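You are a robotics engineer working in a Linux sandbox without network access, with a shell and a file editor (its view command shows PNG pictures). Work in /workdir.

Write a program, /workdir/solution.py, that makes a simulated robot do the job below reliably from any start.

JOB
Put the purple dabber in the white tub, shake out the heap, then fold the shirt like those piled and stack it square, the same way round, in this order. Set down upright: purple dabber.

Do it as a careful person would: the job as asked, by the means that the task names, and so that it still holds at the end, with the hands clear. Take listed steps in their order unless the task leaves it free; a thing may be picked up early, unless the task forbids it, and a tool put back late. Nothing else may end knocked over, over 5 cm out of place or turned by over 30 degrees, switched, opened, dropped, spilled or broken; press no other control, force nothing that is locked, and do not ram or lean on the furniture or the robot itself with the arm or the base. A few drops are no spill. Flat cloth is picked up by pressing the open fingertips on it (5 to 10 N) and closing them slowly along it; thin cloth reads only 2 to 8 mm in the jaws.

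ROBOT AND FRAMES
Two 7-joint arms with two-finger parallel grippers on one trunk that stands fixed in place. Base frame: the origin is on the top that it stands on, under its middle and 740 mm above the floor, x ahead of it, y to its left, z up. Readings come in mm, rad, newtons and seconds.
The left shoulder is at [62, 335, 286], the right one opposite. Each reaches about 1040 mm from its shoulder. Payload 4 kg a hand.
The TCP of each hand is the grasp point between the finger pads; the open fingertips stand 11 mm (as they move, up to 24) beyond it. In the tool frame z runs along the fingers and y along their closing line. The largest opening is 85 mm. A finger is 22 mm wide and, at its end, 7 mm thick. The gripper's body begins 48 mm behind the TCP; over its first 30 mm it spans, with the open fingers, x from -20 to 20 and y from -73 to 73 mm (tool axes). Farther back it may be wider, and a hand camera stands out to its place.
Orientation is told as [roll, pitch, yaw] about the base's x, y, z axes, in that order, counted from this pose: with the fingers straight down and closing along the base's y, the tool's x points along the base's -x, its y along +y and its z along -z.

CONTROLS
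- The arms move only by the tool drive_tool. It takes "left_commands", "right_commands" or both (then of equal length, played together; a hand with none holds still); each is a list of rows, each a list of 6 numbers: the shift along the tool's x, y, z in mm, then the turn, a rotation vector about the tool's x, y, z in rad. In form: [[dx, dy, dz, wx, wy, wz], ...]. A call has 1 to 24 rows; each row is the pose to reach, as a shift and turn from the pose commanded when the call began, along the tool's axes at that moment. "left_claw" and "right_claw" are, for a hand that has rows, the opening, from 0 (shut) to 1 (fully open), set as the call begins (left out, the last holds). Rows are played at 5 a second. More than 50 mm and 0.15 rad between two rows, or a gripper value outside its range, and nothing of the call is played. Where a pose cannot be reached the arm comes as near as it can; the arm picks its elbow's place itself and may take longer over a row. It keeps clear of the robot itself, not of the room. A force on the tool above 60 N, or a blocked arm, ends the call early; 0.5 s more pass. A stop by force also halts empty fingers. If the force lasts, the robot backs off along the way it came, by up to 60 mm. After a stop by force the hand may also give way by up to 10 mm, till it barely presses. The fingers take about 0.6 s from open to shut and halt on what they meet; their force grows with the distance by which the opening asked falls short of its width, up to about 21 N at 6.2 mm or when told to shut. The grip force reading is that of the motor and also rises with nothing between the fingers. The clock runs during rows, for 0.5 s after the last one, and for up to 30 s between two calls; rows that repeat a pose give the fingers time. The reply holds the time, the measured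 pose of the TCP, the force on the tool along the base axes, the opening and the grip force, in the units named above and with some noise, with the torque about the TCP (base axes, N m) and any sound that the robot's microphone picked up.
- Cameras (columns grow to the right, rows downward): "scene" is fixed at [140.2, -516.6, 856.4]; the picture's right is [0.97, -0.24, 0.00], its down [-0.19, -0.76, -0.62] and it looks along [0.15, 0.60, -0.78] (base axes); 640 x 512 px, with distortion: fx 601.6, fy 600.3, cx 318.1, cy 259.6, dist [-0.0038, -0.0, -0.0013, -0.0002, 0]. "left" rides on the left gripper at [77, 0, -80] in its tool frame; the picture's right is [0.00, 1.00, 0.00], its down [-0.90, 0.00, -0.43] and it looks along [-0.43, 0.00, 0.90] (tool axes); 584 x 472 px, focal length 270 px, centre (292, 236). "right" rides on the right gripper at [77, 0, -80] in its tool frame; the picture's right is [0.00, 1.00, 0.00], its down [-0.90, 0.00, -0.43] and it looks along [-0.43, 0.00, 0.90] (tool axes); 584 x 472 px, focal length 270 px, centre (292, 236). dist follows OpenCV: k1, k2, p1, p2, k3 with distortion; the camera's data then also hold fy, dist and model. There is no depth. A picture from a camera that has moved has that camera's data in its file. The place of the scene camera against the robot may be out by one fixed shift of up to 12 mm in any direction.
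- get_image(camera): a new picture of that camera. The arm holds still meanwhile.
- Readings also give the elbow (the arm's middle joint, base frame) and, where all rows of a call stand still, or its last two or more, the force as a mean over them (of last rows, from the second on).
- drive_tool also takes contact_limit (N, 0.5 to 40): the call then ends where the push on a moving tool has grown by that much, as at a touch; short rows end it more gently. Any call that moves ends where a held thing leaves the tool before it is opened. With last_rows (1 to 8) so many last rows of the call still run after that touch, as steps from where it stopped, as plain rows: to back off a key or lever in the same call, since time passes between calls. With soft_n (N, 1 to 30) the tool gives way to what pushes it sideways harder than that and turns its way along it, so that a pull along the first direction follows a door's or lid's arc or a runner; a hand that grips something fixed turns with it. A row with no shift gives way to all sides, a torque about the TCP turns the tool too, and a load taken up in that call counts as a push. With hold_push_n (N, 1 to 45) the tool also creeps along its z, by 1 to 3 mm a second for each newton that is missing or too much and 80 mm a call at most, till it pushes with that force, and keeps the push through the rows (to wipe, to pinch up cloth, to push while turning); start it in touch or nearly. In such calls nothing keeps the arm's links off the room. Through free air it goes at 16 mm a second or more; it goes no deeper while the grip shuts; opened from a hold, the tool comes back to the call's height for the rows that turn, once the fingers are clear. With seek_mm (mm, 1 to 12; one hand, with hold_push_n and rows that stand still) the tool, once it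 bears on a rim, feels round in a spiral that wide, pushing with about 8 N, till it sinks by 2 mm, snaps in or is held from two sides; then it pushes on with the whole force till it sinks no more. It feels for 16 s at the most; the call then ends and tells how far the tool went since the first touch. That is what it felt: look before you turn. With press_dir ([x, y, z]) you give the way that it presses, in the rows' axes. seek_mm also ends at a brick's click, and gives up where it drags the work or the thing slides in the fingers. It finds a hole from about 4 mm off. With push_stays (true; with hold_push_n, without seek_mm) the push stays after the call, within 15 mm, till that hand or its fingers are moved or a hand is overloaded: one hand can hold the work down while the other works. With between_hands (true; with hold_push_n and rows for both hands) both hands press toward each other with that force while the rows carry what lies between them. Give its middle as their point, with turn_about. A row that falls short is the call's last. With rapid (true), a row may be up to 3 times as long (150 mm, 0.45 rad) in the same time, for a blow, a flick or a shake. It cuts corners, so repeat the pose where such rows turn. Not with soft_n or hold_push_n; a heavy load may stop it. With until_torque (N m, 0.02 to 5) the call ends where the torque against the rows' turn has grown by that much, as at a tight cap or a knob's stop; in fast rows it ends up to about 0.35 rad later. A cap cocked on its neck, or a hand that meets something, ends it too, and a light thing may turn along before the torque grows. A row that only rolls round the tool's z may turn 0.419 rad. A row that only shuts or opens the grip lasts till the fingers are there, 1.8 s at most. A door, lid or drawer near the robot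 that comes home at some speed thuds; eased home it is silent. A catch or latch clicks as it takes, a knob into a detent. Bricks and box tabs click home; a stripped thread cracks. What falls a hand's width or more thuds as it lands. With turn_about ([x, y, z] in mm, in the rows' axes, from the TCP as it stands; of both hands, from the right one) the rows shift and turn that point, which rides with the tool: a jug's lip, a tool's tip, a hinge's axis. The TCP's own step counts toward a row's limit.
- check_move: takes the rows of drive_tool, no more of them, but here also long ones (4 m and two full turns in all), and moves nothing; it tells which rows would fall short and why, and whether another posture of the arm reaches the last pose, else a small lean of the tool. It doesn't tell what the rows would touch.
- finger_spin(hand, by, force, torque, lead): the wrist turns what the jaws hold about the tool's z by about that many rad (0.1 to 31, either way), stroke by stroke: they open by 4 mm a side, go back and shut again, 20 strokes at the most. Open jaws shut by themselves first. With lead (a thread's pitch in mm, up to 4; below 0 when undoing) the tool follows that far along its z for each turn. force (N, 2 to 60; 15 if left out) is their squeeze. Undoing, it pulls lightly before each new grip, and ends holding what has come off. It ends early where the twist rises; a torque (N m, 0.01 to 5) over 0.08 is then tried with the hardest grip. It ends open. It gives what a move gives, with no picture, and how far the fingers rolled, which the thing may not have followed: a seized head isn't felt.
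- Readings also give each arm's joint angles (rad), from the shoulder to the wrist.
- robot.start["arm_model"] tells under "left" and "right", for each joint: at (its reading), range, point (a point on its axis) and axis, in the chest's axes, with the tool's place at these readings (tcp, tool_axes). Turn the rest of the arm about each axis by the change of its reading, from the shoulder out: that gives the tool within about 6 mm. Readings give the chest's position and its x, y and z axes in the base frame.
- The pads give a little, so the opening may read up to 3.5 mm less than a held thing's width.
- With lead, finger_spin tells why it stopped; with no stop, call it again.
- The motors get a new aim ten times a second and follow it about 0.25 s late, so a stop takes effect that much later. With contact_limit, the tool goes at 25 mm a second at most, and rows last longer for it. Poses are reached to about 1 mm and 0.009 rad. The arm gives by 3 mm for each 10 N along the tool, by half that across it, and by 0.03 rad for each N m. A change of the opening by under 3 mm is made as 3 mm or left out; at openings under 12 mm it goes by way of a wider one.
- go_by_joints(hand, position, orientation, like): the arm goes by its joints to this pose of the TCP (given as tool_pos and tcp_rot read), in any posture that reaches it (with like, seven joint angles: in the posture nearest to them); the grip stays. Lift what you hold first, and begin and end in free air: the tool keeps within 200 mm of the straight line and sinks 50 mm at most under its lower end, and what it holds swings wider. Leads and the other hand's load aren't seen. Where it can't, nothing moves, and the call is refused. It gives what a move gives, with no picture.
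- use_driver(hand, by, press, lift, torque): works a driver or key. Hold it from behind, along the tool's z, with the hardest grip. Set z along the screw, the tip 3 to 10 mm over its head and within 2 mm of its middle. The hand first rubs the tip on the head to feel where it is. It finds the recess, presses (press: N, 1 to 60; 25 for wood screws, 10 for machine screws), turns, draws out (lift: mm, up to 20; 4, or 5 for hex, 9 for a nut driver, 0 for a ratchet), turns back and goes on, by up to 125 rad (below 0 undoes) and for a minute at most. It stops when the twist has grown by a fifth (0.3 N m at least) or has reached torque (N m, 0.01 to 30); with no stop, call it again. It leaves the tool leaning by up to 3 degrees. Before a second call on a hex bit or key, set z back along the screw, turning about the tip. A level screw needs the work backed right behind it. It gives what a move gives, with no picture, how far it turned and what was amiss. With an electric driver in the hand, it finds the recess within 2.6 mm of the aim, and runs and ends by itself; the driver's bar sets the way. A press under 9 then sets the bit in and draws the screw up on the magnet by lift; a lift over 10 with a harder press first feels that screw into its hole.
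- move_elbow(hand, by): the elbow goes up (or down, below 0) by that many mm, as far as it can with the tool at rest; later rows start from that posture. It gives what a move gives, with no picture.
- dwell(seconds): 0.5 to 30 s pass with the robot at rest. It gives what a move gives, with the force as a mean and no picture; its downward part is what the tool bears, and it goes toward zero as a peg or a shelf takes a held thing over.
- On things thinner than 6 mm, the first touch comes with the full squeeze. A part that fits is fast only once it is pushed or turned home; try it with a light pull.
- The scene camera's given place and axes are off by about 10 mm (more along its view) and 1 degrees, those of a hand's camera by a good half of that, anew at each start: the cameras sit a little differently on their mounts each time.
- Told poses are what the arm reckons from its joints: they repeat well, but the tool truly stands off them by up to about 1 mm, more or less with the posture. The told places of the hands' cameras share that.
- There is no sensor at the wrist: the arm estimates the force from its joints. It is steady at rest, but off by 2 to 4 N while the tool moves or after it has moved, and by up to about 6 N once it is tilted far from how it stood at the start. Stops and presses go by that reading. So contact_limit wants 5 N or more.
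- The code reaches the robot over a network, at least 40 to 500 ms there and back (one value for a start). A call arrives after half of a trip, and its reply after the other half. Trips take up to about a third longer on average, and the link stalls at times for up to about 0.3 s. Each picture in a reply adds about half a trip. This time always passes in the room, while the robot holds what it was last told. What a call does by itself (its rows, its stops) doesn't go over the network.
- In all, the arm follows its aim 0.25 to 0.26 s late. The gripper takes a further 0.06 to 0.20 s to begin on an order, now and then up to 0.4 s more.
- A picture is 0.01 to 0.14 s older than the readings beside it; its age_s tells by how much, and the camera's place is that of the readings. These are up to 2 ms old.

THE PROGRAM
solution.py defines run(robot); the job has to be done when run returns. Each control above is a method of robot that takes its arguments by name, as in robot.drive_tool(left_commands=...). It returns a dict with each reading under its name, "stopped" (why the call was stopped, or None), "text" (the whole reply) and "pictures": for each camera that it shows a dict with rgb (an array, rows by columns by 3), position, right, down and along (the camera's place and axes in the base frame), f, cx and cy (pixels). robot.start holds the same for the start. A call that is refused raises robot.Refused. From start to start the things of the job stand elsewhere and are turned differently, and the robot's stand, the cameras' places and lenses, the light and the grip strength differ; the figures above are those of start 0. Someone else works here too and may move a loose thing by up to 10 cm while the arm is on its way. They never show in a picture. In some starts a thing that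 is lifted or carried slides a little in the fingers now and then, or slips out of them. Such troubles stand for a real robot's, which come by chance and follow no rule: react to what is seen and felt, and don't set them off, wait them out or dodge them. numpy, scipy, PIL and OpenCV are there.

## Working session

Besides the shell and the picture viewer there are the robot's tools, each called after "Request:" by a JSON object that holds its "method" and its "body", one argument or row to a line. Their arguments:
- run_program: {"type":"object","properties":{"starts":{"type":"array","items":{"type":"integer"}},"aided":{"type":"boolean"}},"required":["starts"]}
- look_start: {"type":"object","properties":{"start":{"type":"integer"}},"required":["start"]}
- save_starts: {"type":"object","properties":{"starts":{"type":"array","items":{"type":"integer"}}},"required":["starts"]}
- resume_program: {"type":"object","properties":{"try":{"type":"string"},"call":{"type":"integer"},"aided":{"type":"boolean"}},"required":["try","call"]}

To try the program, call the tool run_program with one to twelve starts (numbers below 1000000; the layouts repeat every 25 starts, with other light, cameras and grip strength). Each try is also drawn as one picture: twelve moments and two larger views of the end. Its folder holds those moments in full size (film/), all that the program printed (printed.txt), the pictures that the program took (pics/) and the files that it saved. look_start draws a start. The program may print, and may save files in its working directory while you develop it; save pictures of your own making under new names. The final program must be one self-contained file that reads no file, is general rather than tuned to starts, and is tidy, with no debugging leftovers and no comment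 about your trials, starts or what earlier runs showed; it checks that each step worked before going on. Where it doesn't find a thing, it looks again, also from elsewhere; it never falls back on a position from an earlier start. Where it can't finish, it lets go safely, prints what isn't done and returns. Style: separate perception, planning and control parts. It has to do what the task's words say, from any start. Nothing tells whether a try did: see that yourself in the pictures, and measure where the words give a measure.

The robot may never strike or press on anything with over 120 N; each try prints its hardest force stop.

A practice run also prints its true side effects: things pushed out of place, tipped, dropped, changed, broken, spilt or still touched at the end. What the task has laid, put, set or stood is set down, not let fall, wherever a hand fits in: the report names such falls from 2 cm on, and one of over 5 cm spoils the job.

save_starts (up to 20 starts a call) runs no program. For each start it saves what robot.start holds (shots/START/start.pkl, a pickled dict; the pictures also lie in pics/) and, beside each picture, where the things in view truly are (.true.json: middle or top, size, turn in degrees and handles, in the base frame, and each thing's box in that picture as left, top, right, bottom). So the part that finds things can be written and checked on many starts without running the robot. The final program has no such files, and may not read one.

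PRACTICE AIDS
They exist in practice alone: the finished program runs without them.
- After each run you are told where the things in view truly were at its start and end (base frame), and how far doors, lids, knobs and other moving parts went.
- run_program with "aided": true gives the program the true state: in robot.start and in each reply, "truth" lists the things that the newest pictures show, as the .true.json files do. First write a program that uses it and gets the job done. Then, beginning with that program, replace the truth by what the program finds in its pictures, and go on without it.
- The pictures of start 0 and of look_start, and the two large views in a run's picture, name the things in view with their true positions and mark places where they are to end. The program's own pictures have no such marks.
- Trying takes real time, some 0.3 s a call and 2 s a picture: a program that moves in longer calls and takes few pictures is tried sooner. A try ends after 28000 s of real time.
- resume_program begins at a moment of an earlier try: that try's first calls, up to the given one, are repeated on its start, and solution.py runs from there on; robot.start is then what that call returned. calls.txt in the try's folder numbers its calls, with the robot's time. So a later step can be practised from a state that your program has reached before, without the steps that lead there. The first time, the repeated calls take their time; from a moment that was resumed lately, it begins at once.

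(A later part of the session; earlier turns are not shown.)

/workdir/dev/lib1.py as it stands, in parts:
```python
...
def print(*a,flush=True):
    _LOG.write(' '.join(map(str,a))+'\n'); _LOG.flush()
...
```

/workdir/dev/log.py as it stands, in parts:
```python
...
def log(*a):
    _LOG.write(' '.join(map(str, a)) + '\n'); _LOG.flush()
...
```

View /workdir/viz/a.png

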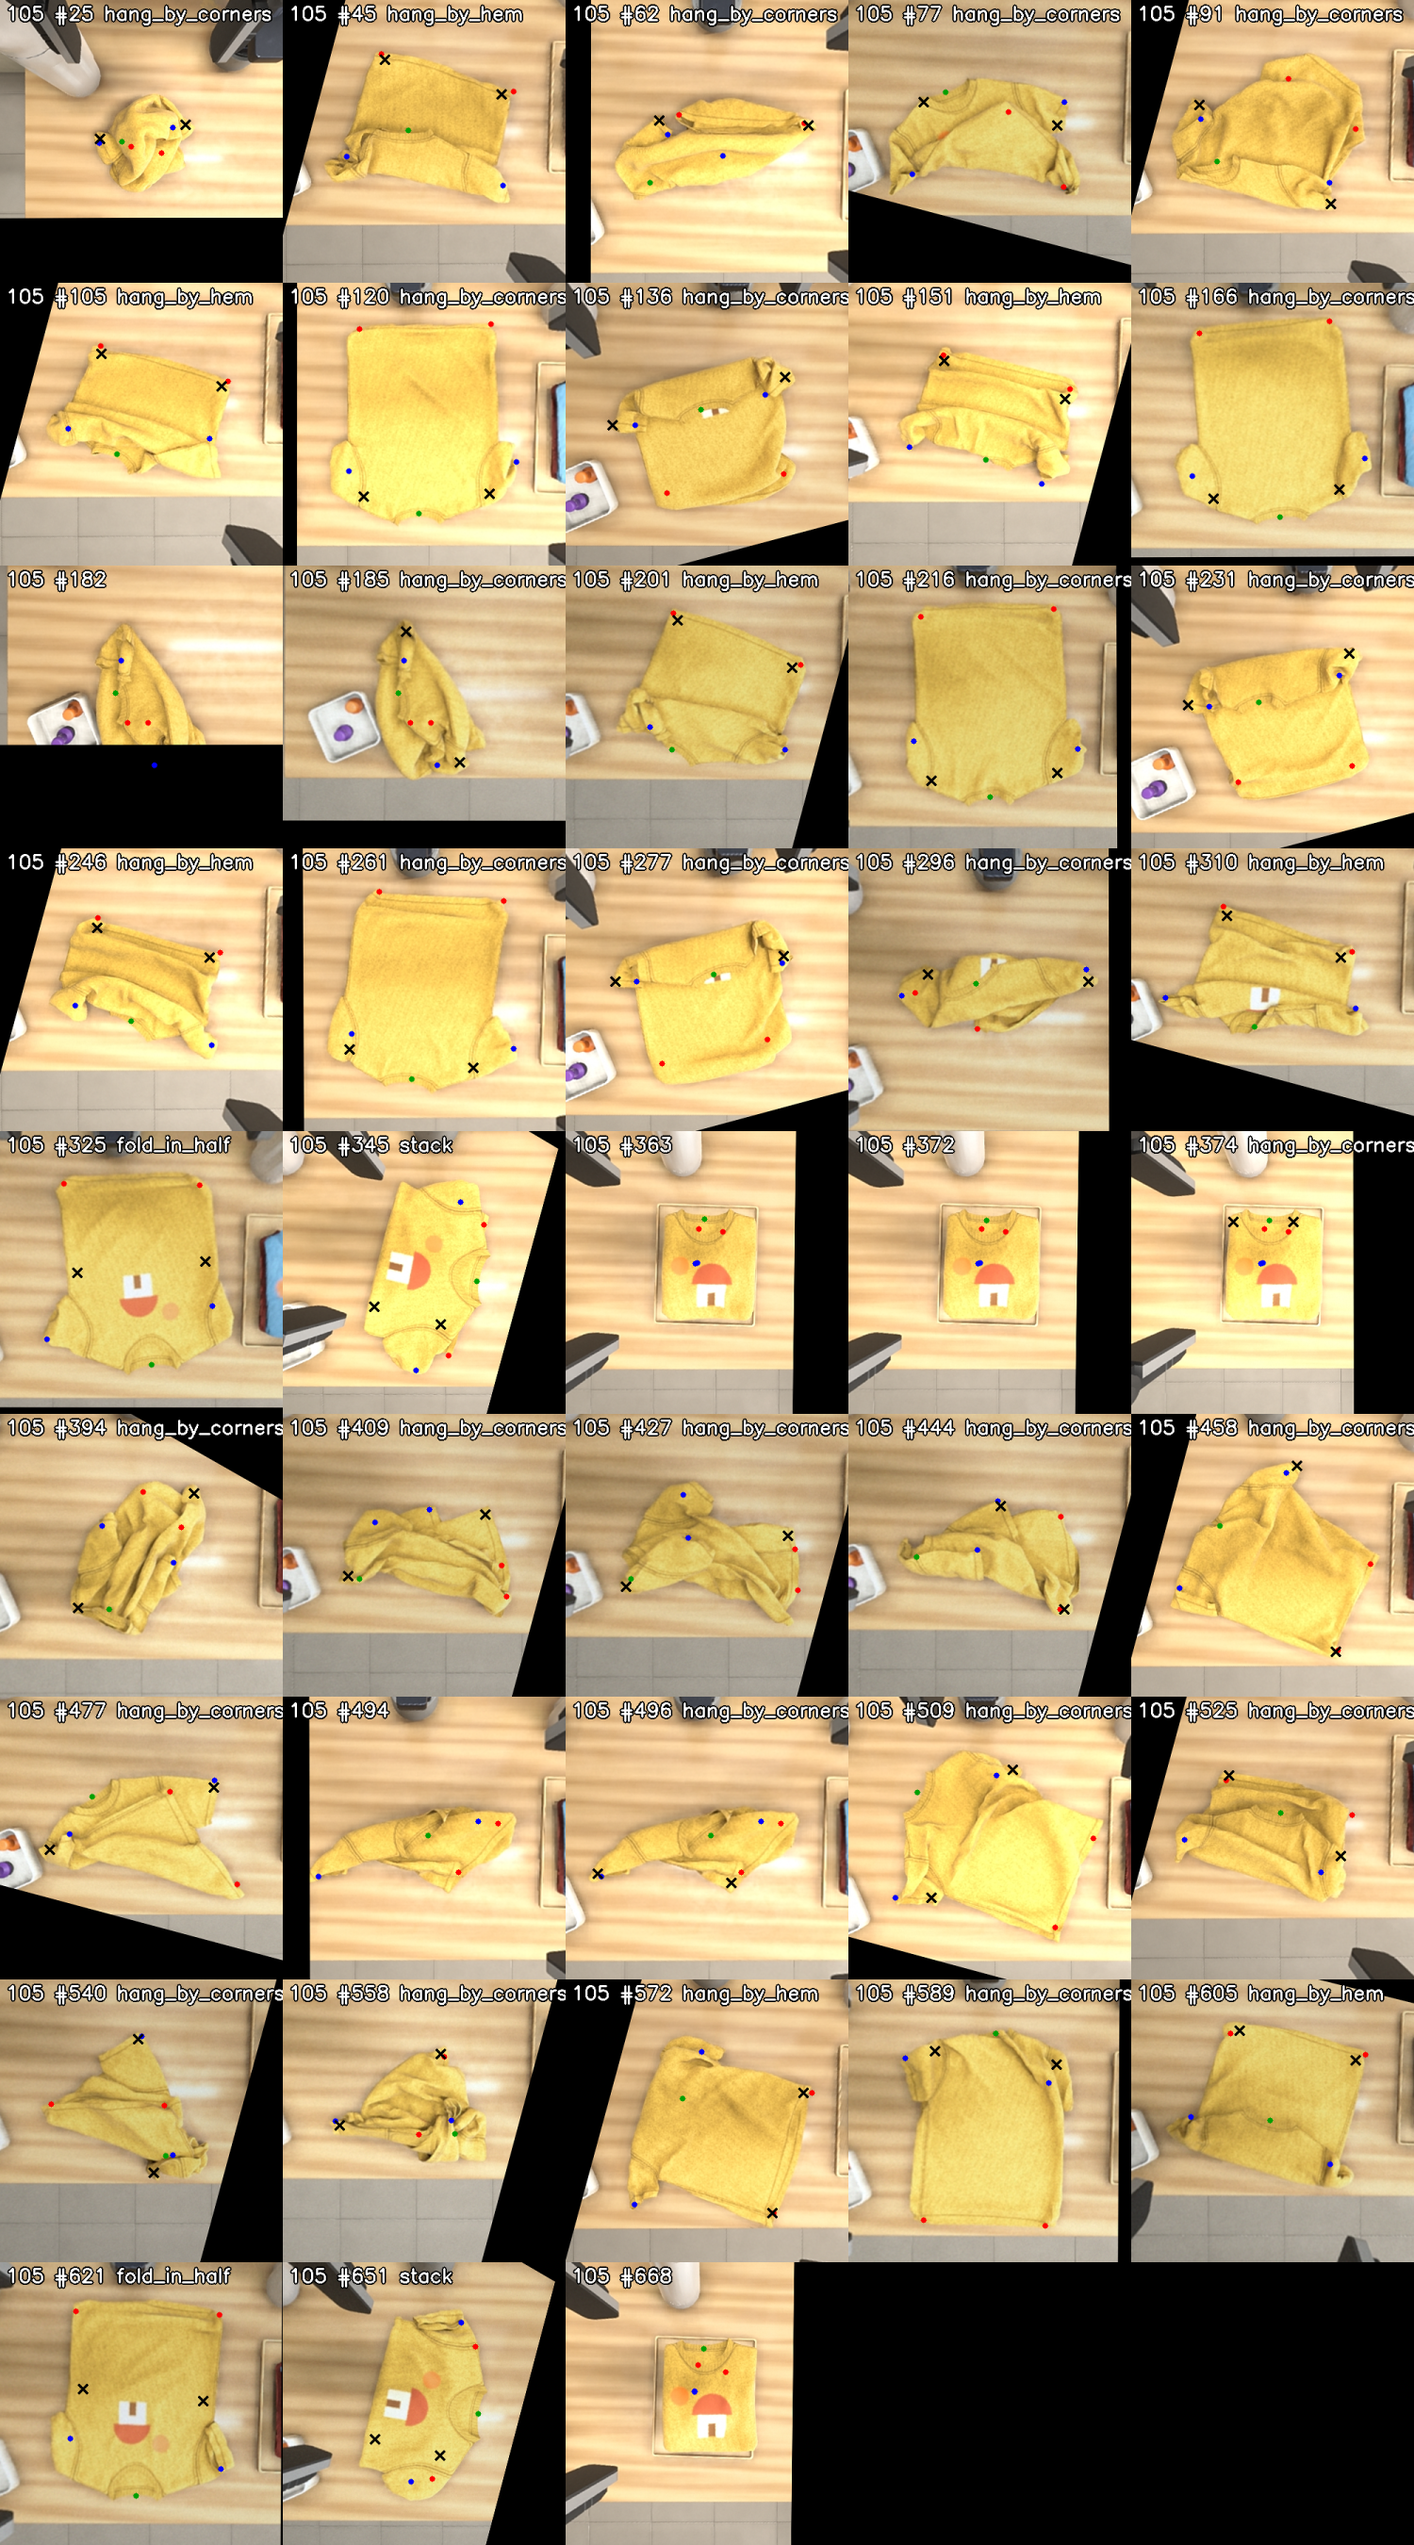

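```bash
cd /workdir/dev; cat > sl.py <<'EOF'
import glob,re,sys
for d in sorted(glob.glob(f'/workdir/runs/{sys.argv[1]}_start*')):
    L=[l.rstrip() for l in open(d+'/log.txt')]
    for i,l in enumerate(L):
        if l.startswith('trouble') and ('held thing' in l or 'slipped' in l or 'force' in l or 'pinch' in l or 'fell' in l):
            print(d[-12:], l[:110]); j=max(k for k in range(i) if 'set_jaws<pinch' in L[k])
            for m in L[j:i]:
                if m.startswith('#') and 'raise_elb' not in m and 'travel' not in m and 'get_image' not in m:
                    m=re.sub(r'\(\d+s cpu \d+\) | e\d+','',m); m=re.sub(r'stretch_and_shake','sas',m); print('     ',re.sub(r'<shake_out|<hang_by_\w+|<fold_and_stack','',m)[:175])
EOF
python3 sl.py 032
```

```text
032_start100 trouble the cloth slipped out of a hand
      #117 set_jaws<pinch t=311.9 L(392 519 68) w1.6 F(-0 1 2) R(231 337 73) w7.2 F(3 -2 8)
      #118 follow<carry<sas t=315.2 L(354 434 401) w1.6 F(2 0 -0) R(188 248 400) w6.8 F(1 -1 -3)
      #119 follow<carry<sas t=318.7 L(215 198 502) w1.6 F(-1 1 -1) R(95 -19 503) w6.8 F(-0 0 -1)
      #120 sas t=321.0 L(231 224 502) w1.6 F(1 0 -2) R(82 -45 503) w0.0 F(-0 -0 -0) stopped in row 2 (left hand): the force on the tool changed by as much as was asked; the commande
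      #121 sas t=323.1 L(228 221 503) w1.2 F(1 -0 -3) R(84 -42 503) w0.0 F(1 -1 1)
      #122 follow<carry t=325.6 L(306 173 272) w1.2 F(-1 2 -0) R(164 -82 273) w0.0 F(-0 -0 -1)
      #123 follow<carry t=327.7 L(461 83 76) w1.2 F(1 2 0) R(317 -171 77) w0.0 F(-1 1 -2)
032_start100 trouble stopped in row 2 (left hand): the held thing left the tool; the commanded pose is now the measured one
      #200 set_jaws<pinch t=513.8 L(488 144 24) w2.8 F(1 3 12) R(248 -69 27) w7.6 F(2 -6 19)
      #201 follow<carry<sas t=517.2 L(436 156 399) w2.8 F(1 -0 -1) R(195 -57 400) w6.4 F(1 -3 -2)
      #202 follow<carry<sas t=520.3 L(234 231 503) w2.8 F(0 -1 2) R(78 -51 503) w6.4 F(0 2 -0)
      #203 sas t=523.3 L(265 282 502) w0.0 F(1 -1 -0) R(52 -104 502) w6.0 F(2 -2 -1) stopped in row 2 (left hand): the held thing left the tool; the commanded pose is now the measur
032_start101 trouble a pinch took no cloth
      #127 set_jaws<pinch t=359.2 L(456 149 24) w42.5 F(-0 0 0) R(380 -146 26) w42.5 F(-0 2 -0)
032_start101 trouble the cloth slipped out of a hand
      #169 set_jaws<pinch t=467.2 L(450 45 26) w4.1 F(-2 -4 10) R(316 -109 25) w5.4 F(-2 -1 11)
      #170 follow<carry<sas t=470.8 L(399 34 402) w4.1 F(-2 0 -4) R(265 -122 402) w5.1 F(2 0 -1)
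      #171 follow<carry<sas t=473.8 L(154 16 504) w3.7 F(-0 -0 -2) R(204 -185 505) w5.1 F(0 0 -2)
      #172 sas t=477.5 L(139 76 504) w3.7 F(-1 1 -4) R(219 -245 505) w0.0 F(2 2 -2) stopped in row 2 (right hand): the force on the tool changed by as much as was asked; the command
      #173 sas t=479.6 L(141 72 504) w3.7 F(-0 -2 -1) R(218 -240 505) w0.0 F(2 1 0)
      #174 follow<carry t=482.8 L(228 90 275) w3.7 F(-3 -2 -2) R(306 -214 275) w0.0 F(1 -1 0)
      #175 follow<carry t=485.7 L(402 129 79) w3.7 F(-0 -1 -0) R(478 -161 80) w0.0 F(3 2 1)
032_start101 trouble stopped in row 2 (left hand): the held thing left the tool; the commanded pose is now the measured one
      #234 set_jaws<pinch t=641.5 L(190 44 26) w5.1 F(0 1 12) R(285 -269 27) w4.8 F(-3 3 12)
      #235 follow<carry<sas t=643.9 L(181 51 320) w4.4 F(0 0 1) R(273 -266 320) w2.7 F(1 2 -1)
      #237 follow<carry<sas t=647.0 L(138 77 505) w4.4 F(-1 -0 -1) R(218 -244 505) w2.7 F(0 1 -1)
      #239 sas t=651.5 L(123 141 505) w0.0 F(0 -2 -1) R(235 -306 504) w2.7 F(1 1 0) stopped in row 2 (left hand): the held thing left the tool; the commanded pose is now the measure
032_start101 trouble stopped in row 2 (left hand): the held thing left the tool; the commanded pose is now the measured one
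      #252 set_jaws<pinch t=688.0 L(262 156 26) w7.1 F(-4 -0 12) R(217 -177 27) w7.5 F(-0 4 16)
      #253 follow<carry<sas t=690.3 L(251 146 319) w6.8 F(-1 -2 -3) R(204 -193 318) w6.8 F(2 0 -1)
      #254 follow<carry<sas t=692.7 L(134 82 504) w6.8 F(1 1 0) R(221 -252 504) w6.8 F(0 2 -0)
      #255 sas t=694.9 L(126 118 504) w0.0 F(0 -1 -1) R(230 -288 503) w6.8 F(0 2 -1) stopped in row 2 (left hand): the held thing left the tool; the commanded pose is now the measur
032_start103 trouble stopped in row 2 (right hand): the held thing left the tool; the commanded pose is now the measured on
      #196 set_jaws<pinch t=504.5 L(411 141 30) w3.3 F(-1 -5 19) R(396 -169 24) w4.4 F(-1 -0 6)
      #197 follow<carry<sas t=507.4 L(347 170 401) w3.0 F(1 -1 -1) R(338 -144 402) w4.4 F(1 -0 -1)
      #198 follow<carry<sas t=510.5 L(206 247 502) w3.0 F(0 -2 -0) R(129 -58 505) w4.4 F(1 -0 0)
      #200 sas t=514.3 L(218 294 503) w3.0 F(-1 0 -1) R(117 -106 504) w0.0 F(0 -0 -1) stopped in row 2 (right hand): the held thing left the tool; the commanded pose is now the meas
032_start103 trouble the cloth slipped out of a hand
      #361 set_jaws<pinch t=926.3 L(410 -142 26) w4.4 F(-0 -3 7) R(157 -109 27) w5.9 F(-0 1 15)
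      #362 follow<carry<sas t=929.4 L(443 -111 318) w3.0 F(0 -0 0) R(193 -86 318) w5.2 F(1 -0 -3)
      #363 follow<carry<sas t=932.2 L(516 43 491) w3.0 F(0 -2 -0) R(306 -96 491) w5.2 F(-1 1 -1)
      #364 follow<carry<sas t=934.7 L(497 169 504) w3.0 F(0 -0 -1) R(497 -90 500) w5.2 F(1 0 -0)
      #365 sas t=937.2 L(497 200 503) w3.0 F(-0 -3 -1) R(497 -122 500) w0.0 F(-0 -2 -1) stopped in row 2 (left hand): the force on the tool changed by as much as was asked; the comm
      #366 sas t=939.7 L(497 196 504) w3.0 F(2 -2 -1) R(496 -117 500) w0.0 F(-1 -1 -1)
      #367 follow<carry t=942.2 L(410 191 274) w3.0 F(1 -0 -0) R(407 -111 272) w0.0 F(2 -0 -2)
      #368 follow<carry t=944.5 L(234 187 78) w3.0 F(2 -0 -1) R(228 -106 77) w0.0 F(0 0 2)
032_start103 trouble a pinch took no cloth
      #500 set_jaws<pinch t=1265.6 L(354 231 23) w42.2 F(0 -2 0) R(355 -103 24) w42.5 F(2 1 -1)
032_start105 trouble stopped in row 4 (left hand): the held thing left the tool; the commanded pose is now the measured one
      #49 set_jaws<pinch t=121.7 L(290 159 27) w6.8 F(-1 1 15) R(217 -89 26) w4.1 F(3 1 8)
      #50 follow<carry<sas t=123.1 L(329 149 121) w0.0 F(-0 -0 -1) R(257 -102 123) w4.1 F(1 1 -2) stopped in row 4 (left hand): the held thing left the tool; the commanded pose is n
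032_start105 trouble the cloth slipped out of a hand
      #171 set_jaws<pinch t=427.9 L(439 178 26) w5.6 F(-2 -3 11) R(458 -88 26) w4.8 F(1 2 7)
      #172 follow<carry<sas t=430.3 L(443 172 319) w5.3 F(-1 -3 -0) R(463 -97 320) w4.4 F(-1 5 -2)
      #173 follow<carry<sas t=432.2 L(453 134 504) w5.3 F(0 -3 1) R(521 -128 505) w4.4 F(1 3 -2)
      #174 sas t=433.7 L(451 145 504) w2.0 F(-0 0 -0) R(524 -139 504) w4.1 F(1 -0 -4) stopped in row 1 (right hand): the force on the tool changed by as much as was asked; the comma
      #175 sas t=436.2 L(451 142 504) w0.0 F(-2 1 0) R(522 -133 505) w4.1 F(2 3 -3)
      #176 follow<carry t=438.5 L(367 115 275) w0.0 F(-0 -0 0) R(438 -152 275) w4.1 F(1 2 -1)
      #177 follow<carry t=440.7 L(194 69 79) w0.0 F(-1 0 1) R(269 -196 80) w4.1 F(0 -0 -2)
032_start105 trouble stopped in row 2 (left hand): the held thing left the tool; the commanded pose is now the measured one
      #280 set_jaws<pinch t=692.8 L(225 126 27) w8.3 F(1 0 15) R(280 -230 26) w5.3 F(3 2 7)
      #281 follow<carry<sas t=695.9 L(211 146 320) w7.1 F(-0 -1 0) R(266 -212 319) w5.3 F(1 -0 -0)
      #282 follow<carry<sas t=698.2 L(232 230 504) w7.1 F(-1 -1 0) R(142 -122 504) w5.3 F(2 2 -1)
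      #284 sas t=702.6 L(242 270 504) w0.0 F(-2 0 0) R(133 -162 504) w5.3 F(4 0 -1) stopped in row 2 (left hand): the held thing left the tool; the commanded pose is now the measure
032_start105 trouble stopped in row 2 (right hand): the held thing left the tool; the commanded pose is now the measured on
      #481 set_jaws<pinch t=1209.2 L(293 122 26) w3.6 F(-0 0 12) R(425 -226 26) w8.0 F(0 1 12)
      #482 follow<carry<sas t=1211.5 L(262 140 319) w3.6 F(-1 -0 -0) R(397 -209 317) w7.7 F(1 0 -3)
      #483 follow<carry<sas t=1214.2 L(236 236 504) w3.6 F(-1 0 0) R(141 -129 503) w7.7 F(3 0 -2)
      #484 sas t=1216.7 L(246 276 504) w3.6 F(-2 -4 0) R(131 -169 503) w6.8 F(4 5 -2)
      #485 sas t=1218.0 L(247 277 492) w3.6 F(-1 1 -1) R(132 -171 490) w0.0 F(-1 0 -3) stopped in row 2 (right hand): the held thing left the tool; the commanded pose is now the mea
032_start106 trouble stopped in row 1 (left hand): the held thing left the tool; the commanded pose is now the measured one
      #28 set_jaws<pinch t=71.7 L(241 -113 25) w6.5 F(-1 1 6) R(229 -292 26) w6.1 F(3 -3 7)
      #29 follow<carry<sas t=74.6 L(233 -10 403) w6.1 F(1 1 -0) R(210 -268 402) w4.4 F(0 -1 -0)
      #30 follow<carry<sas t=77.1 L(235 234 503) w6.1 F(1 1 0) R(142 -123 506) w4.4 F(0 -1 -1)
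      #33 sas t=82.6 L(246 275 504) w0.0 F(0 1 -0) R(132 -168 505) w4.4 F(-0 -0 -1) stopped in row 1 (left hand): the held thing left the tool; the commanded pose is now the measure
032_start106 trouble stopped in row 1 (left hand): the held thing left the tool; the commanded pose is now the measured one
      #113 set_jaws<pinch t=276.5 L(440 112 26) w7.6 F(2 -0 9) R(292 -220 26) w3.6 F(5 2 9)
      #114 follow<carry<sas t=278.8 L(407 132 319) w6.1 F(0 -0 -1) R(260 -206 318) w3.2 F(1 -0 0)
      #115 follow<carry<sas t=281.1 L(234 237 504) w6.1 F(0 2 1) R(141 -124 504) w3.2 F(1 -1 1)
      #118 sas t=285.5 L(244 278 504) w0.0 F(0 1 0) R(131 -166 503) w3.2 F(0 -1 -1) stopped in row 1 (left hand): the held thing left the tool; the commanded pose is now the measure
032_start106 trouble a pinch took no cloth
      #232 set_jaws<pinch t=557.6 L(526 80 24) w41.6 F(1 1 1) R(310 -45 28) w42.0 F(0 -0 0)
032_start106 trouble stopped in row 3 (right hand): the held thing left the tool; the commanded pose is now the measured on
      #241 set_jaws<pinch t=579.4 L(523 71 26) w4.4 F(-2 2 9) R(304 -38 27) w7.2 F(-2 2 12)
      #242 follow<carry<sas t=582.1 L(495 100 403) w4.4 F(-4 -1 -1) R(216 -51 403) w6.1 F(4 1 -1)
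      #243 follow<carry<sas t=583.5 L(480 113 484) w4.4 F(0 0 -1) R(185 -56 484) w0.0 F(0 0 1) stopped in row 3 (right hand): the held thing left the tool; the commanded pose is now
032_start106 trouble the cloth slipped out of a hand
      #482 set_jaws<pinch t=1161.6 L(416 206 26) w6.5 F(1 -0 10) R(458 -13 26) w6.1 F(1 -3 12)
      #483 follow<carry<sas t=1164.3 L(352 198 402) w6.1 F(1 -0 0) R(397 -33 402) w3.2 F(1 2 -2)
      #484 follow<carry<sas t=1166.6 L(218 170 504) w6.1 F(-1 -1 1) R(158 -63 506) w2.9 F(2 4 -0)
      #485 sas t=1168.1 L(220 179 505) w1.1 F(1 1 2) R(156 -73 505) w2.9 F(2 0 -1) stopped in row 1 (left hand): the force on the tool changed by as much as was asked; the commanded
      #486 sas t=1171.0 L(220 176 504) w0.0 F(0 1 1) R(158 -66 506) w2.9 F(1 0 -2)
      #487 follow<carry t=1173.4 L(307 149 274) w0.0 F(0 1 -0) R(243 -80 274) w2.9 F(2 -0 -0)
      #488 follow<carry t=1176.3 L(480 103 80) w0.0 F(-0 2 0) R(412 -121 75) w2.9 F(-0 -1 0)
032_start106 trouble an arm fell short of its pose
      #482 set_jaws<pinch t=1161.6 L(416 206 26) w6.5 F(1 -0 10) R(458 -13 26) w6.1 F(1 -3 12)
      #483 follow<carry<sas t=1164.3 L(352 198 402) w6.1 F(1 -0 0) R(397 -33 402) w3.2 F(1 2 -2)
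      #484 follow<carry<sas t=1166.6 L(218 170 504) w6.1 F(-1 -1 1) R(158 -63 506) w2.9 F(2 4 -0)
      #485 sas t=1168.1 L(220 179 505) w1.1 F(1 1 2) R(156 -73 505) w2.9 F(2 0 -1) stopped in row 1 (left hand): the force on the tool changed by as much as was asked; the commanded
      #486 sas t=1171.0 L(220 176 504) w0.0 F(0 1 1) R(158 -66 506) w2.9 F(1 0 -2)
      #487 follow<carry t=1173.4 L(307 149 274) w0.0 F(0 1 -0) R(243 -80 274) w2.9 F(2 -0 -0)
      #488 follow<carry t=1176.3 L(480 103 80) w0.0 F(-0 2 0) R(412 -121 75) w2.9 F(-0 -1 0)
      #489 set_jaws<let_go<put_down t=1178.5 L(480 103 79) w41.6 F(0 1 0) R(412 -121 75) w42.0 F(-0 -1 0)
      #490 rise<let_go<put_down t=1180.0 L(481 103 189) w41.6 F(0 1 -0) R(415 -124 186) w42.0 F(1 -0 -0)
      #499 pinch t=1202.8 L(74 -29 68) w42.0 F(0 -0 -0) R(410 -80 34) w42.8 F(1 0 1)  ["left hand out of reach, approached as far as the arm can: row 2 (row 2: the arm would meet th
032_start106 trouble final an arm fell short of its pose
      #482 set_jaws<pinch t=1161.6 L(416 206 26) w6.5 F(1 -0 10) R(458 -13 26) w6.1 F(1 -3 12)
      #483 follow<carry<sas t=1164.3 L(352 198 402) w6.1 F(1 -0 0) R(397 -33 402) w3.2 F(1 2 -2)
      #484 follow<carry<sas t=1166.6 L(218 170 504) w6.1 F(-1 -1 1) R(158 -63 506) w2.9 F(2 4 -0)
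      #485 sas t=1168.1 L(220 179 505) w1.1 F(1 1 2) R(156 -73 505) w2.9 F(2 0 -1) stopped in row 1 (left hand): the force on the tool changed by as much as was asked; the commanded
      #486 sas t=1171.0 L(220 176 504) w0.0 F(0 1 1) R(158 -66 506) w2.9 F(1 0 -2)
      #487 follow<carry t=1173.4 L(307 149 274) w0.0 F(0 1 -0) R(243 -80 274) w2.9 F(2 -0 -0)
      #488 follow<carry t=1176.3 L(480 103 80) w0.0 F(-0 2 0) R(412 -121 75) w2.9 F(-0 -1 0)
      #489 set_jaws<let_go<put_down t=1178.5 L(480 103 79) w41.6 F(0 1 0) R(412 -121 75) w42.0 F(-0 -1 0)
      #490 rise<let_go<put_down t=1180.0 L(481 103 189) w41.6 F(0 1 -0) R(415 -124 186) w42.0 F(1 -0 -0)
      #499 pinch t=1202.8 L(74 -29 68) w42.0 F(0 -0 -0) R(410 -80 34) w42.8 F(1 0 1)  ["left hand out of reach, approached as far as the arm can: row 2 (row 2: the arm would meet th
032_start117 trouble stopped in row 1 (right hand): the held thing left the tool; the commanded pose is now the measured on
      #131 set_jaws<pinch t=330.3 L(309 70 27) w5.6 F(4 2 12) R(470 -96 24) w4.0 F(-10 -8 20)
      #132 follow<carry<sas t=333.6 L(256 72 402) w4.4 F(3 -0 -1) R(418 -100 395) w3.2 F(0 0 0)
      #133 follow<carry<sas t=336.0 L(188 111 504) w3.2 F(3 -1 -1) R(186 -131 493) w3.2 F(1 0 -2)
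      #134 sas t=337.3 L(187 132 504) w3.2 F(1 -1 -1) R(187 -152 493) w0.0 F(-0 -0 -1) stopped in row 1 (right hand): the held thing left the tool; the commanded pose is now the mea
032_start117 trouble stopped in row 2 (left hand): the held thing left the tool; the commanded pose is now the measured one
      #148 set_jaws<pinch t=372.2 L(252 86 26) w4.8 F(-1 -2 14) R(386 -166 26) w7.2 F(-2 -0 8)
      #149 follow<carry<sas t=374.4 L(230 94 318) w4.8 F(2 -2 -0) R(366 -162 319) w6.8 F(1 -0 -2)
      #150 follow<carry<sas t=376.7 L(189 135 504) w4.8 F(2 -3 0) R(190 -158 504) w6.4 F(1 1 -1)
      #151 sas t=379.1 L(188 182 503) w0.0 F(1 -2 1) R(188 -203 504) w6.4 F(0 1 -2) stopped in row 2 (left hand): the held thing left the tool; the commanded pose is now the measure
032_start117 trouble stopped in row 9 (left hand): the held thing left the tool; the commanded pose is now the measured one
      #297 set_jaws<pinch t=717.3 L(302 125 25) w4.4 F(2 -1 11) R(450 -158 27) w5.6 F(2 1 12)
      #298 follow<carry<sas t=719.5 L(258 152 319) w4.4 F(2 -2 -1) R(428 -184 318) w5.2 F(1 -1 -3)
      #299 follow<carry<sas t=721.7 L(193 222 498) w0.0 F(3 -2 -2) R(262 -245 497) w5.2 F(1 0 -3) stopped in row 9 (left hand): the held thing left the tool; the commanded pose is n
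032_start117 trouble stopped in row 3 (left hand): the held thing left the tool; the commanded pose is now the measured one
      #363 set_jaws<pinch t=869.1 L(366 118 26) w5.6 F(-1 -2 12) R(474 -131 24) w4.8 F(1 -2 4)
      #364 follow<carry<sas t=872.5 L(309 118 402) w4.8 F(1 -2 -0) R(416 -132 401) w4.8 F(-1 -1 -1)
      #365 follow<carry<sas t=874.6 L(189 127 504) w4.8 F(2 -0 -0) R(189 -148 504) w4.8 F(0 0 -2)
      #366 sas t=877.3 L(188 182 504) w0.0 F(1 -2 -1) R(189 -202 504) w4.8 F(1 1 -3) stopped in row 3 (left hand): the held thing left the tool; the commanded pose is now the measur
032_start117 trouble final stopped in row 3 (left hand): the held thing left the tool; the commanded pose is now the measur
      #363 set_jaws<pinch t=869.1 L(366 118 26) w5.6 F(-1 -2 12) R(474 -131 24) w4.8 F(1 -2 4)
      #364 follow<carry<sas t=872.5 L(309 118 402) w4.8 F(1 -2 -0) R(416 -132 401) w4.8 F(-1 -1 -1)
      #365 follow<carry<sas t=874.6 L(189 127 504) w4.8 F(2 -0 -0) R(189 -148 504) w4.8 F(0 0 -2)
      #366 sas t=877.3 L(188 182 504) w0.0 F(1 -2 -1) R(189 -202 504) w4.8 F(1 1 -3) stopped in row 3 (left hand): the held thing left the tool; the commanded pose is now the measur
032_start118 trouble stopped in row 1 (right hand): the force on the tool passed its limit at 60 N (the readings are from a
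      #128 set_jaws<pinch t=294.1 L(533 0 28) w9.6 F(-1 -0 6) R(260 -120 24) w2.0 F(1 0 0) stopped in row 1 (right hand): the force on the tool passed its limit at 60 N (the reading
032_start118 trouble stopped in row 3 (right hand): the held thing left the tool; the commanded pose is now the measured on
      #137 set_jaws<pinch t=316.2 L(489 70 28) w5.6 F(2 -1 17) R(382 -176 25) w8.4 F(2 -2 11)  ['stops so far: 1, the hardest at 60 N']
      #138 follow<carry<sas t=318.7 L(422 104 400) w5.2 F(-1 -1 0) R(319 -144 402) w8.0 F(1 -1 0)  ['stops so far: 1, the hardest at 60 N']
      #139 follow<carry<sas t=321.6 L(254 195 504) w5.2 F(-1 -1 2) R(119 -39 504) w8.0 F(3 -1 0)  ['stops so far: 1, the hardest at 60 N']
      #140 sas t=324.1 L(277 235 503) w5.2 F(1 -3 4) R(98 -80 504) w0.0 F(1 -1 -0) stopped in row 3 (right hand): the held thing left the tool; the commanded pose is now the measure
032_start119 trouble the cloth slipped out of a hand
      #141 set_jaws<pinch t=395.0 L(503 134 26) w4.1 F(-0 4 12) R(229 -2 26) w3.6 F(1 -0 10)
      #142 follow<carry<sas t=398.4 L(458 129 399) w4.1 F(-0 1 -3) R(185 -6 402) w3.6 F(0 -1 -0)
      #143 follow<carry<sas t=401.5 L(229 203 502) w3.6 F(-1 1 -2) R(149 -94 504) w3.6 F(-1 -0 0)
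      #144 sas t=404.2 L(238 238 502) w3.6 F(0 0 -0) R(141 -130 504) w0.0 F(0 -2 0) stopped in row 2 (left hand): the force on the tool changed by as much as was asked; the commande
      #145 sas t=406.3 L(236 234 502) w3.6 F(0 0 -1) R(143 -126 504) w0.0 F(-0 -1 -1)
      #146 follow<carry t=409.4 L(324 208 273) w3.6 F(0 -0 -1) R(230 -144 274) w0.0 F(0 -1 0)
      #147 follow<carry t=411.6 L(489 131 77) w3.6 F(1 1 -0) R(410 -159 78) w0.0 F(-1 -1 1)
032_start119 trouble stopped in row 5 (left hand): the held thing left the tool; the commanded pose is now the measured one
      #220 set_jaws<pinch t=599.5 L(350 229 26) w7.9 F(1 -1 12) R(209 -1 26) w3.6 F(2 -1 7)
      #221 follow<carry<sas t=601.2 L(391 205 150) w0.0 F(1 1 -1) R(253 -29 151) w3.6 F(1 -0 -1) stopped in row 5 (left hand): the held thing left the tool; the commanded pose is no
```

```bash
cd /workdir/dev; cat > ten.py <<'EOF'
import glob,re,sys,numpy as np
np.set_printoptions(precision=1,suppress=True,linewidth=200)
def rd(l):
    m=re.findall(r'[LR]\((-?\d+) (-?\d+) (-?\d+)\) w([\d.]+) F\((-?\d+) (-?\d+) (-?\d+)\)',l); a=np.array(m,float); u=a[0,:2]-a[1,:2]; s=np.linalg.norm(u); u/=s
    return f'{s:3.0f}:{-a[0,4:6]@u:+.0f}/{a[1,4:6]@u:+.0f} w{a[0,3]:.1f},{a[1,3]:.1f}'
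for d in sorted(glob.glob(f'/workdir/runs/{sys.argv[1]}_start*')):
    L=[l.rstrip() for l in open(d+'/log.txt')]; n=0
    for i,l in enumerate(L):
        if ' stretch_and_shake<' in l and 'stretch_and_shake<' not in L[i-1].split(' t=')[0].split('<')[0]+'<':
            n+=1
            if n>int(sys.argv[2]): break
            print(d[-12:], 'C' if 'corners' in l else 'H', rd(L[i-1]),'|',rd(l),'STOP' if 'changed by' in l else 'LOST' if 'left the' in l else '    ','|',' | '.join(rd(m) for m in L[i+1:i+3] if m.startswith('#') and ' w' in m))
EOF
python3 ten.py 031 2; python3 ten.py 032 2
```

```text
031_start104 C 380:+0/+1 w2.4,4.8 | 454:+2/+4 w2.4,4.8      | 455:+3/+3 w2.4,4.8 | 449:+2/+2 w2.4,4.8
031_start104 H 273:+1/+2 w2.7,3.3 | 281:+3/+3 w2.7,3.3      | 281:+2/+2 w2.7,3.3 | 278:-0/+3 w2.7,3.3
031_start107 C 385:+0/-2 w4.5,6.0 | 457:+3/+4 w4.5,6.3      | 456:+4/+3 w4.5,6.3 | 448:+2/+2 w4.5,6.3
031_start107 H 261:-1/-0 w3.3,3.9 | 271:+1/+2 w3.3,3.9      | 272:+1/+0 w3.3,3.9 | 272:+1/+1 w3.3,3.9
031_start109 C 389:-0/-1 w3.2,3.9 | 460:+4/+4 w3.2,3.9      | 464:+4/+4 w3.2,3.9 | 453:+2/+2 w3.2,3.9
031_start109 H 259:+2/+1 w3.7,3.7 | 269:+3/+4 w3.7,3.7      | 268:+3/+4 w3.7,3.7 | 271:+2/+3 w3.7,3.7
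031_start110 C 379:-1/+1 w6.4,4.8 | 455:+4/+2 w6.4,4.8      | 454:+1/+0 w6.4,4.8 | 450:+0/+0 w6.4,4.8
031_start110 C 370:+14/+14 w4.0,4.5 | 371:+13/+12 w4.0,4.0 STOP | 365:+11/+12 w4.0,4.0 | 366:+10/+10 w4.0,4.0
031_start112 C 379:+1/-1 w4.1,4.3 | 454:+4/+4 w4.1,4.8      | 455:+3/+3 w4.1,4.8 | 446:+3/+2 w4.1,4.8
031_start112 H 271:+3/-0 w2.8,4.1 | 280:+4/+3 w2.8,4.1      | 282:+4/+3 w2.8,4.1 | 275:+2/+2 w2.8,4.1
031_start113 C 380:+0/-1 w4.4,4.1 | 454:+2/+2 w4.4,4.1      | 454:+2/+3 w4.4,4.1 | 445:+1/+1 w4.4,4.1
031_start113 H 263:+1/-0 w3.2,4.4 | 276:+2/+2 w3.2,4.4      | 278:+3/+2 w3.2,4.4 | 277:+2/+2 w3.2,4.4
031_start114 C 385:+3/-2 w3.6,6.4 | 459:+6/+3 w3.6,6.8      | 461:+3/+2 w3.6,6.8 | 449:+2/+2 w3.6,6.4
031_start114 H 257:+3/+2 w3.2,4.0 | 269:+4/+4 w3.2,4.0      | 268:+4/+2 w3.2,4.0 | 270:+2/+2 w3.2,4.0
031_start116 C 384:+1/-1 w2.9,5.5 | 457:+3/+2 w2.9,5.5      | 457:+2/+1 w2.9,5.5 | 449:+1/+0 w2.9,5.5
031_start116 H 274:+1/+2 w2.9,4.0 | 281:+2/-1 w2.9,4.0      | 282:+0/-0 w2.9,4.0 | 275:+1/+0 w2.9,4.0
031_start120 C 381:+2/+0 w4.0,4.5 | 454:+4/+2 w4.0,4.8      | 453:+3/+2 w4.0,4.8 | 445:+2/+0 w4.0,4.8
031_start120 H 256:+0/+0 w3.2,4.0 | 271:+4/+2 w3.2,4.0      | 271:+3/+0 w3.2,4.0 | 272:+3/+1 w3.2,4.0
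031_start121 C 379:+2/+0 w3.2,4.4 | 452:+3/+4 w3.2,4.4      | 452:+2/+2 w3.2,4.4 | 447:+2/+1 w3.2,4.4
031_start121 H 273:+0/+0 w4.0,2.8 | 287:+1/+2 w4.0,2.8      | 287:+0/+0 w4.0,2.8 | 277:+2/+1 w4.0,2.8
031_start122 C 381:+0/+1 w4.0,4.7 | 453:+5/+5 w4.0,4.7      | 454:+3/+4 w4.0,4.7 | 446:+3/+2 w4.0,4.7
031_start122 H 272:-0/+0 w2.8,3.7 | 280:+2/+2 w2.8,3.7      | 281:-0/+2 w2.8,3.7 | 273:-0/+1 w2.8,3.7
031_start123 C 383:+1/-1 w3.5,4.7 | 456:+5/+4 w3.5,4.7      | 456:+3/+4 w3.5,4.7 | 449:+2/+2 w3.5,4.7
031_start123 H 253:-1/-0 w2.7,4.3 | 274:+4/+2 w2.7,4.3 STOP | 268:+1/+0 w2.7,4.3 | 264:+3/+1 w2.7,4.3
032_start100 C 366:-1/+0 w4.0,5.2 | 450:+4/+4 w4.0,5.2 STOP | 443:+3/+3 w4.0,5.2 | 436:+2/+3 w4.0,5.2
032_start100 H 274:+2/-1 w2.8,3.6 | 284:+2/-1 w2.8,3.6      | 284:+3/-1 w2.8,3.6 | 275:+0/+0 w2.8,3.6
032_start101 C 366:+1/+2 w4.1,5.1 | 454:+4/+7 w4.1,5.4      | 455:+6/+7 w4.1,5.4 | 446:+4/+6 w4.1,5.1
032_start101 H 272:+1/+1 w2.7,3.1 | 280:+2/+1 w2.7,3.1      | 280:+4/+3 w2.7,3.1 | 275:+1/+2 w2.7,3.1
032_start102 C 366:-0/+0 w4.3,6.9 | 455:+4/+4 w3.2,7.1      | 457:+3/+2 w3.2,7.1 | 447:+1/+3 w3.2,7.1
032_start102 H 273:+1/+1 w3.2,4.3 | 279:+2/+2 w3.2,4.3      | 279:+2/+2 w3.2,4.3 | 274:+1/+2 w3.2,4.3
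032_start103 C 366:+1/-1 w4.1,6.3 | 455:+2/+4 w4.1,6.7      | 457:+6/+1 w4.1,6.7 | 449:+3/+0 w4.1,6.3
032_start103 H 271:+1/+1 w3.0,3.7 | 281:+3/+2 w3.0,3.7      | 282:+3/+3 w3.0,3.7 | 274:+2/+1 w3.0,3.7
032_start105 C 372:+1/+1 w5.3,4.1 | 457:+3/+4 w5.3,4.1      | 458:+2/+3 w5.3,4.1 | 449:+0/+3 w5.3,4.1
032_start105 C 325:+1/+3 w3.6,6.5 | 459:+3/+4 w3.6,6.8      | 459:+2/+4 w3.6,6.8 | 450:+1/+2 w3.6,6.5
032_start106 C 369:-1/+0 w6.1,4.4 | 457:-1/+0 w0.0,4.4 LOST | 457:-1/+0 w41.6,4.4
032_start106 C 329:+0/+0 w3.6,4.4 | 457:+4/+4 w4.0,4.4      | 457:+4/+3 w4.0,4.4 | 448:+3/+3 w4.0,4.4
032_start108 C 368:+1/+0 w4.8,4.0 | 454:+3/+3 w4.8,4.3      | 456:+3/+2 w3.1,4.3 | 448:+1/+0 w3.1,4.3
032_start108 H 256:-1/+0 w2.9,4.0 | 270:+1/+3 w2.9,4.0      | 269:+1/+0 w2.9,4.0 | 272:+1/+1 w2.9,4.0
032_start111 C 364:+1/-1 w3.0,4.9 | 451:+5/+3 w3.0,4.9      | 451:+4/+2 w3.0,4.9 | 445:+2/+1 w3.0,4.9
032_start111 H 272:-1/-1 w2.3,4.2 | 279:+1/+1 w2.3,4.2      | 279:+0/-0 w2.3,4.2 | 274:+2/+0 w2.3,4.2
032_start117 C 371:+0/+1 w4.0,5.6 | 459:+5/+4 w4.0,6.0      | 460:+4/+1 w4.0,6.0 | 450:+2/+0 w4.0,5.6
032_start117 H 264:+2/+2 w2.8,3.2 | 280:+4/+3 w2.8,3.2      | 280:+3/+2 w2.8,3.2 | 273:+2/+2 w2.8,3.2
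032_start118 C 366:+1/-2 w4.0,4.4 | 454:+5/+1 w4.0,4.4      | 454:+3/+1 w4.0,4.4 | 447:+1/+2 w4.0,4.4
032_start118 H 269:+1/-2 w3.6,4.0 | 280:+3/-1 w3.6,4.0      | 280:+1/+0 w4.0,4.0 | 273:+0/+2 w3.6,4.0
032_start119 C 370:-0/+0 w4.1,5.5 | 459:+2/+2 w4.1,5.5      | 460:+1/+2 w4.1,5.5 | 450:+2/-0 w4.1,5.3
032_start119 H 271:+0/+0 w3.1,4.3 | 280:+1/+1 w3.1,4.3      | 280:+3/+1 w3.1,4.3 | 273:+2/+0 w3.1,4.3
```

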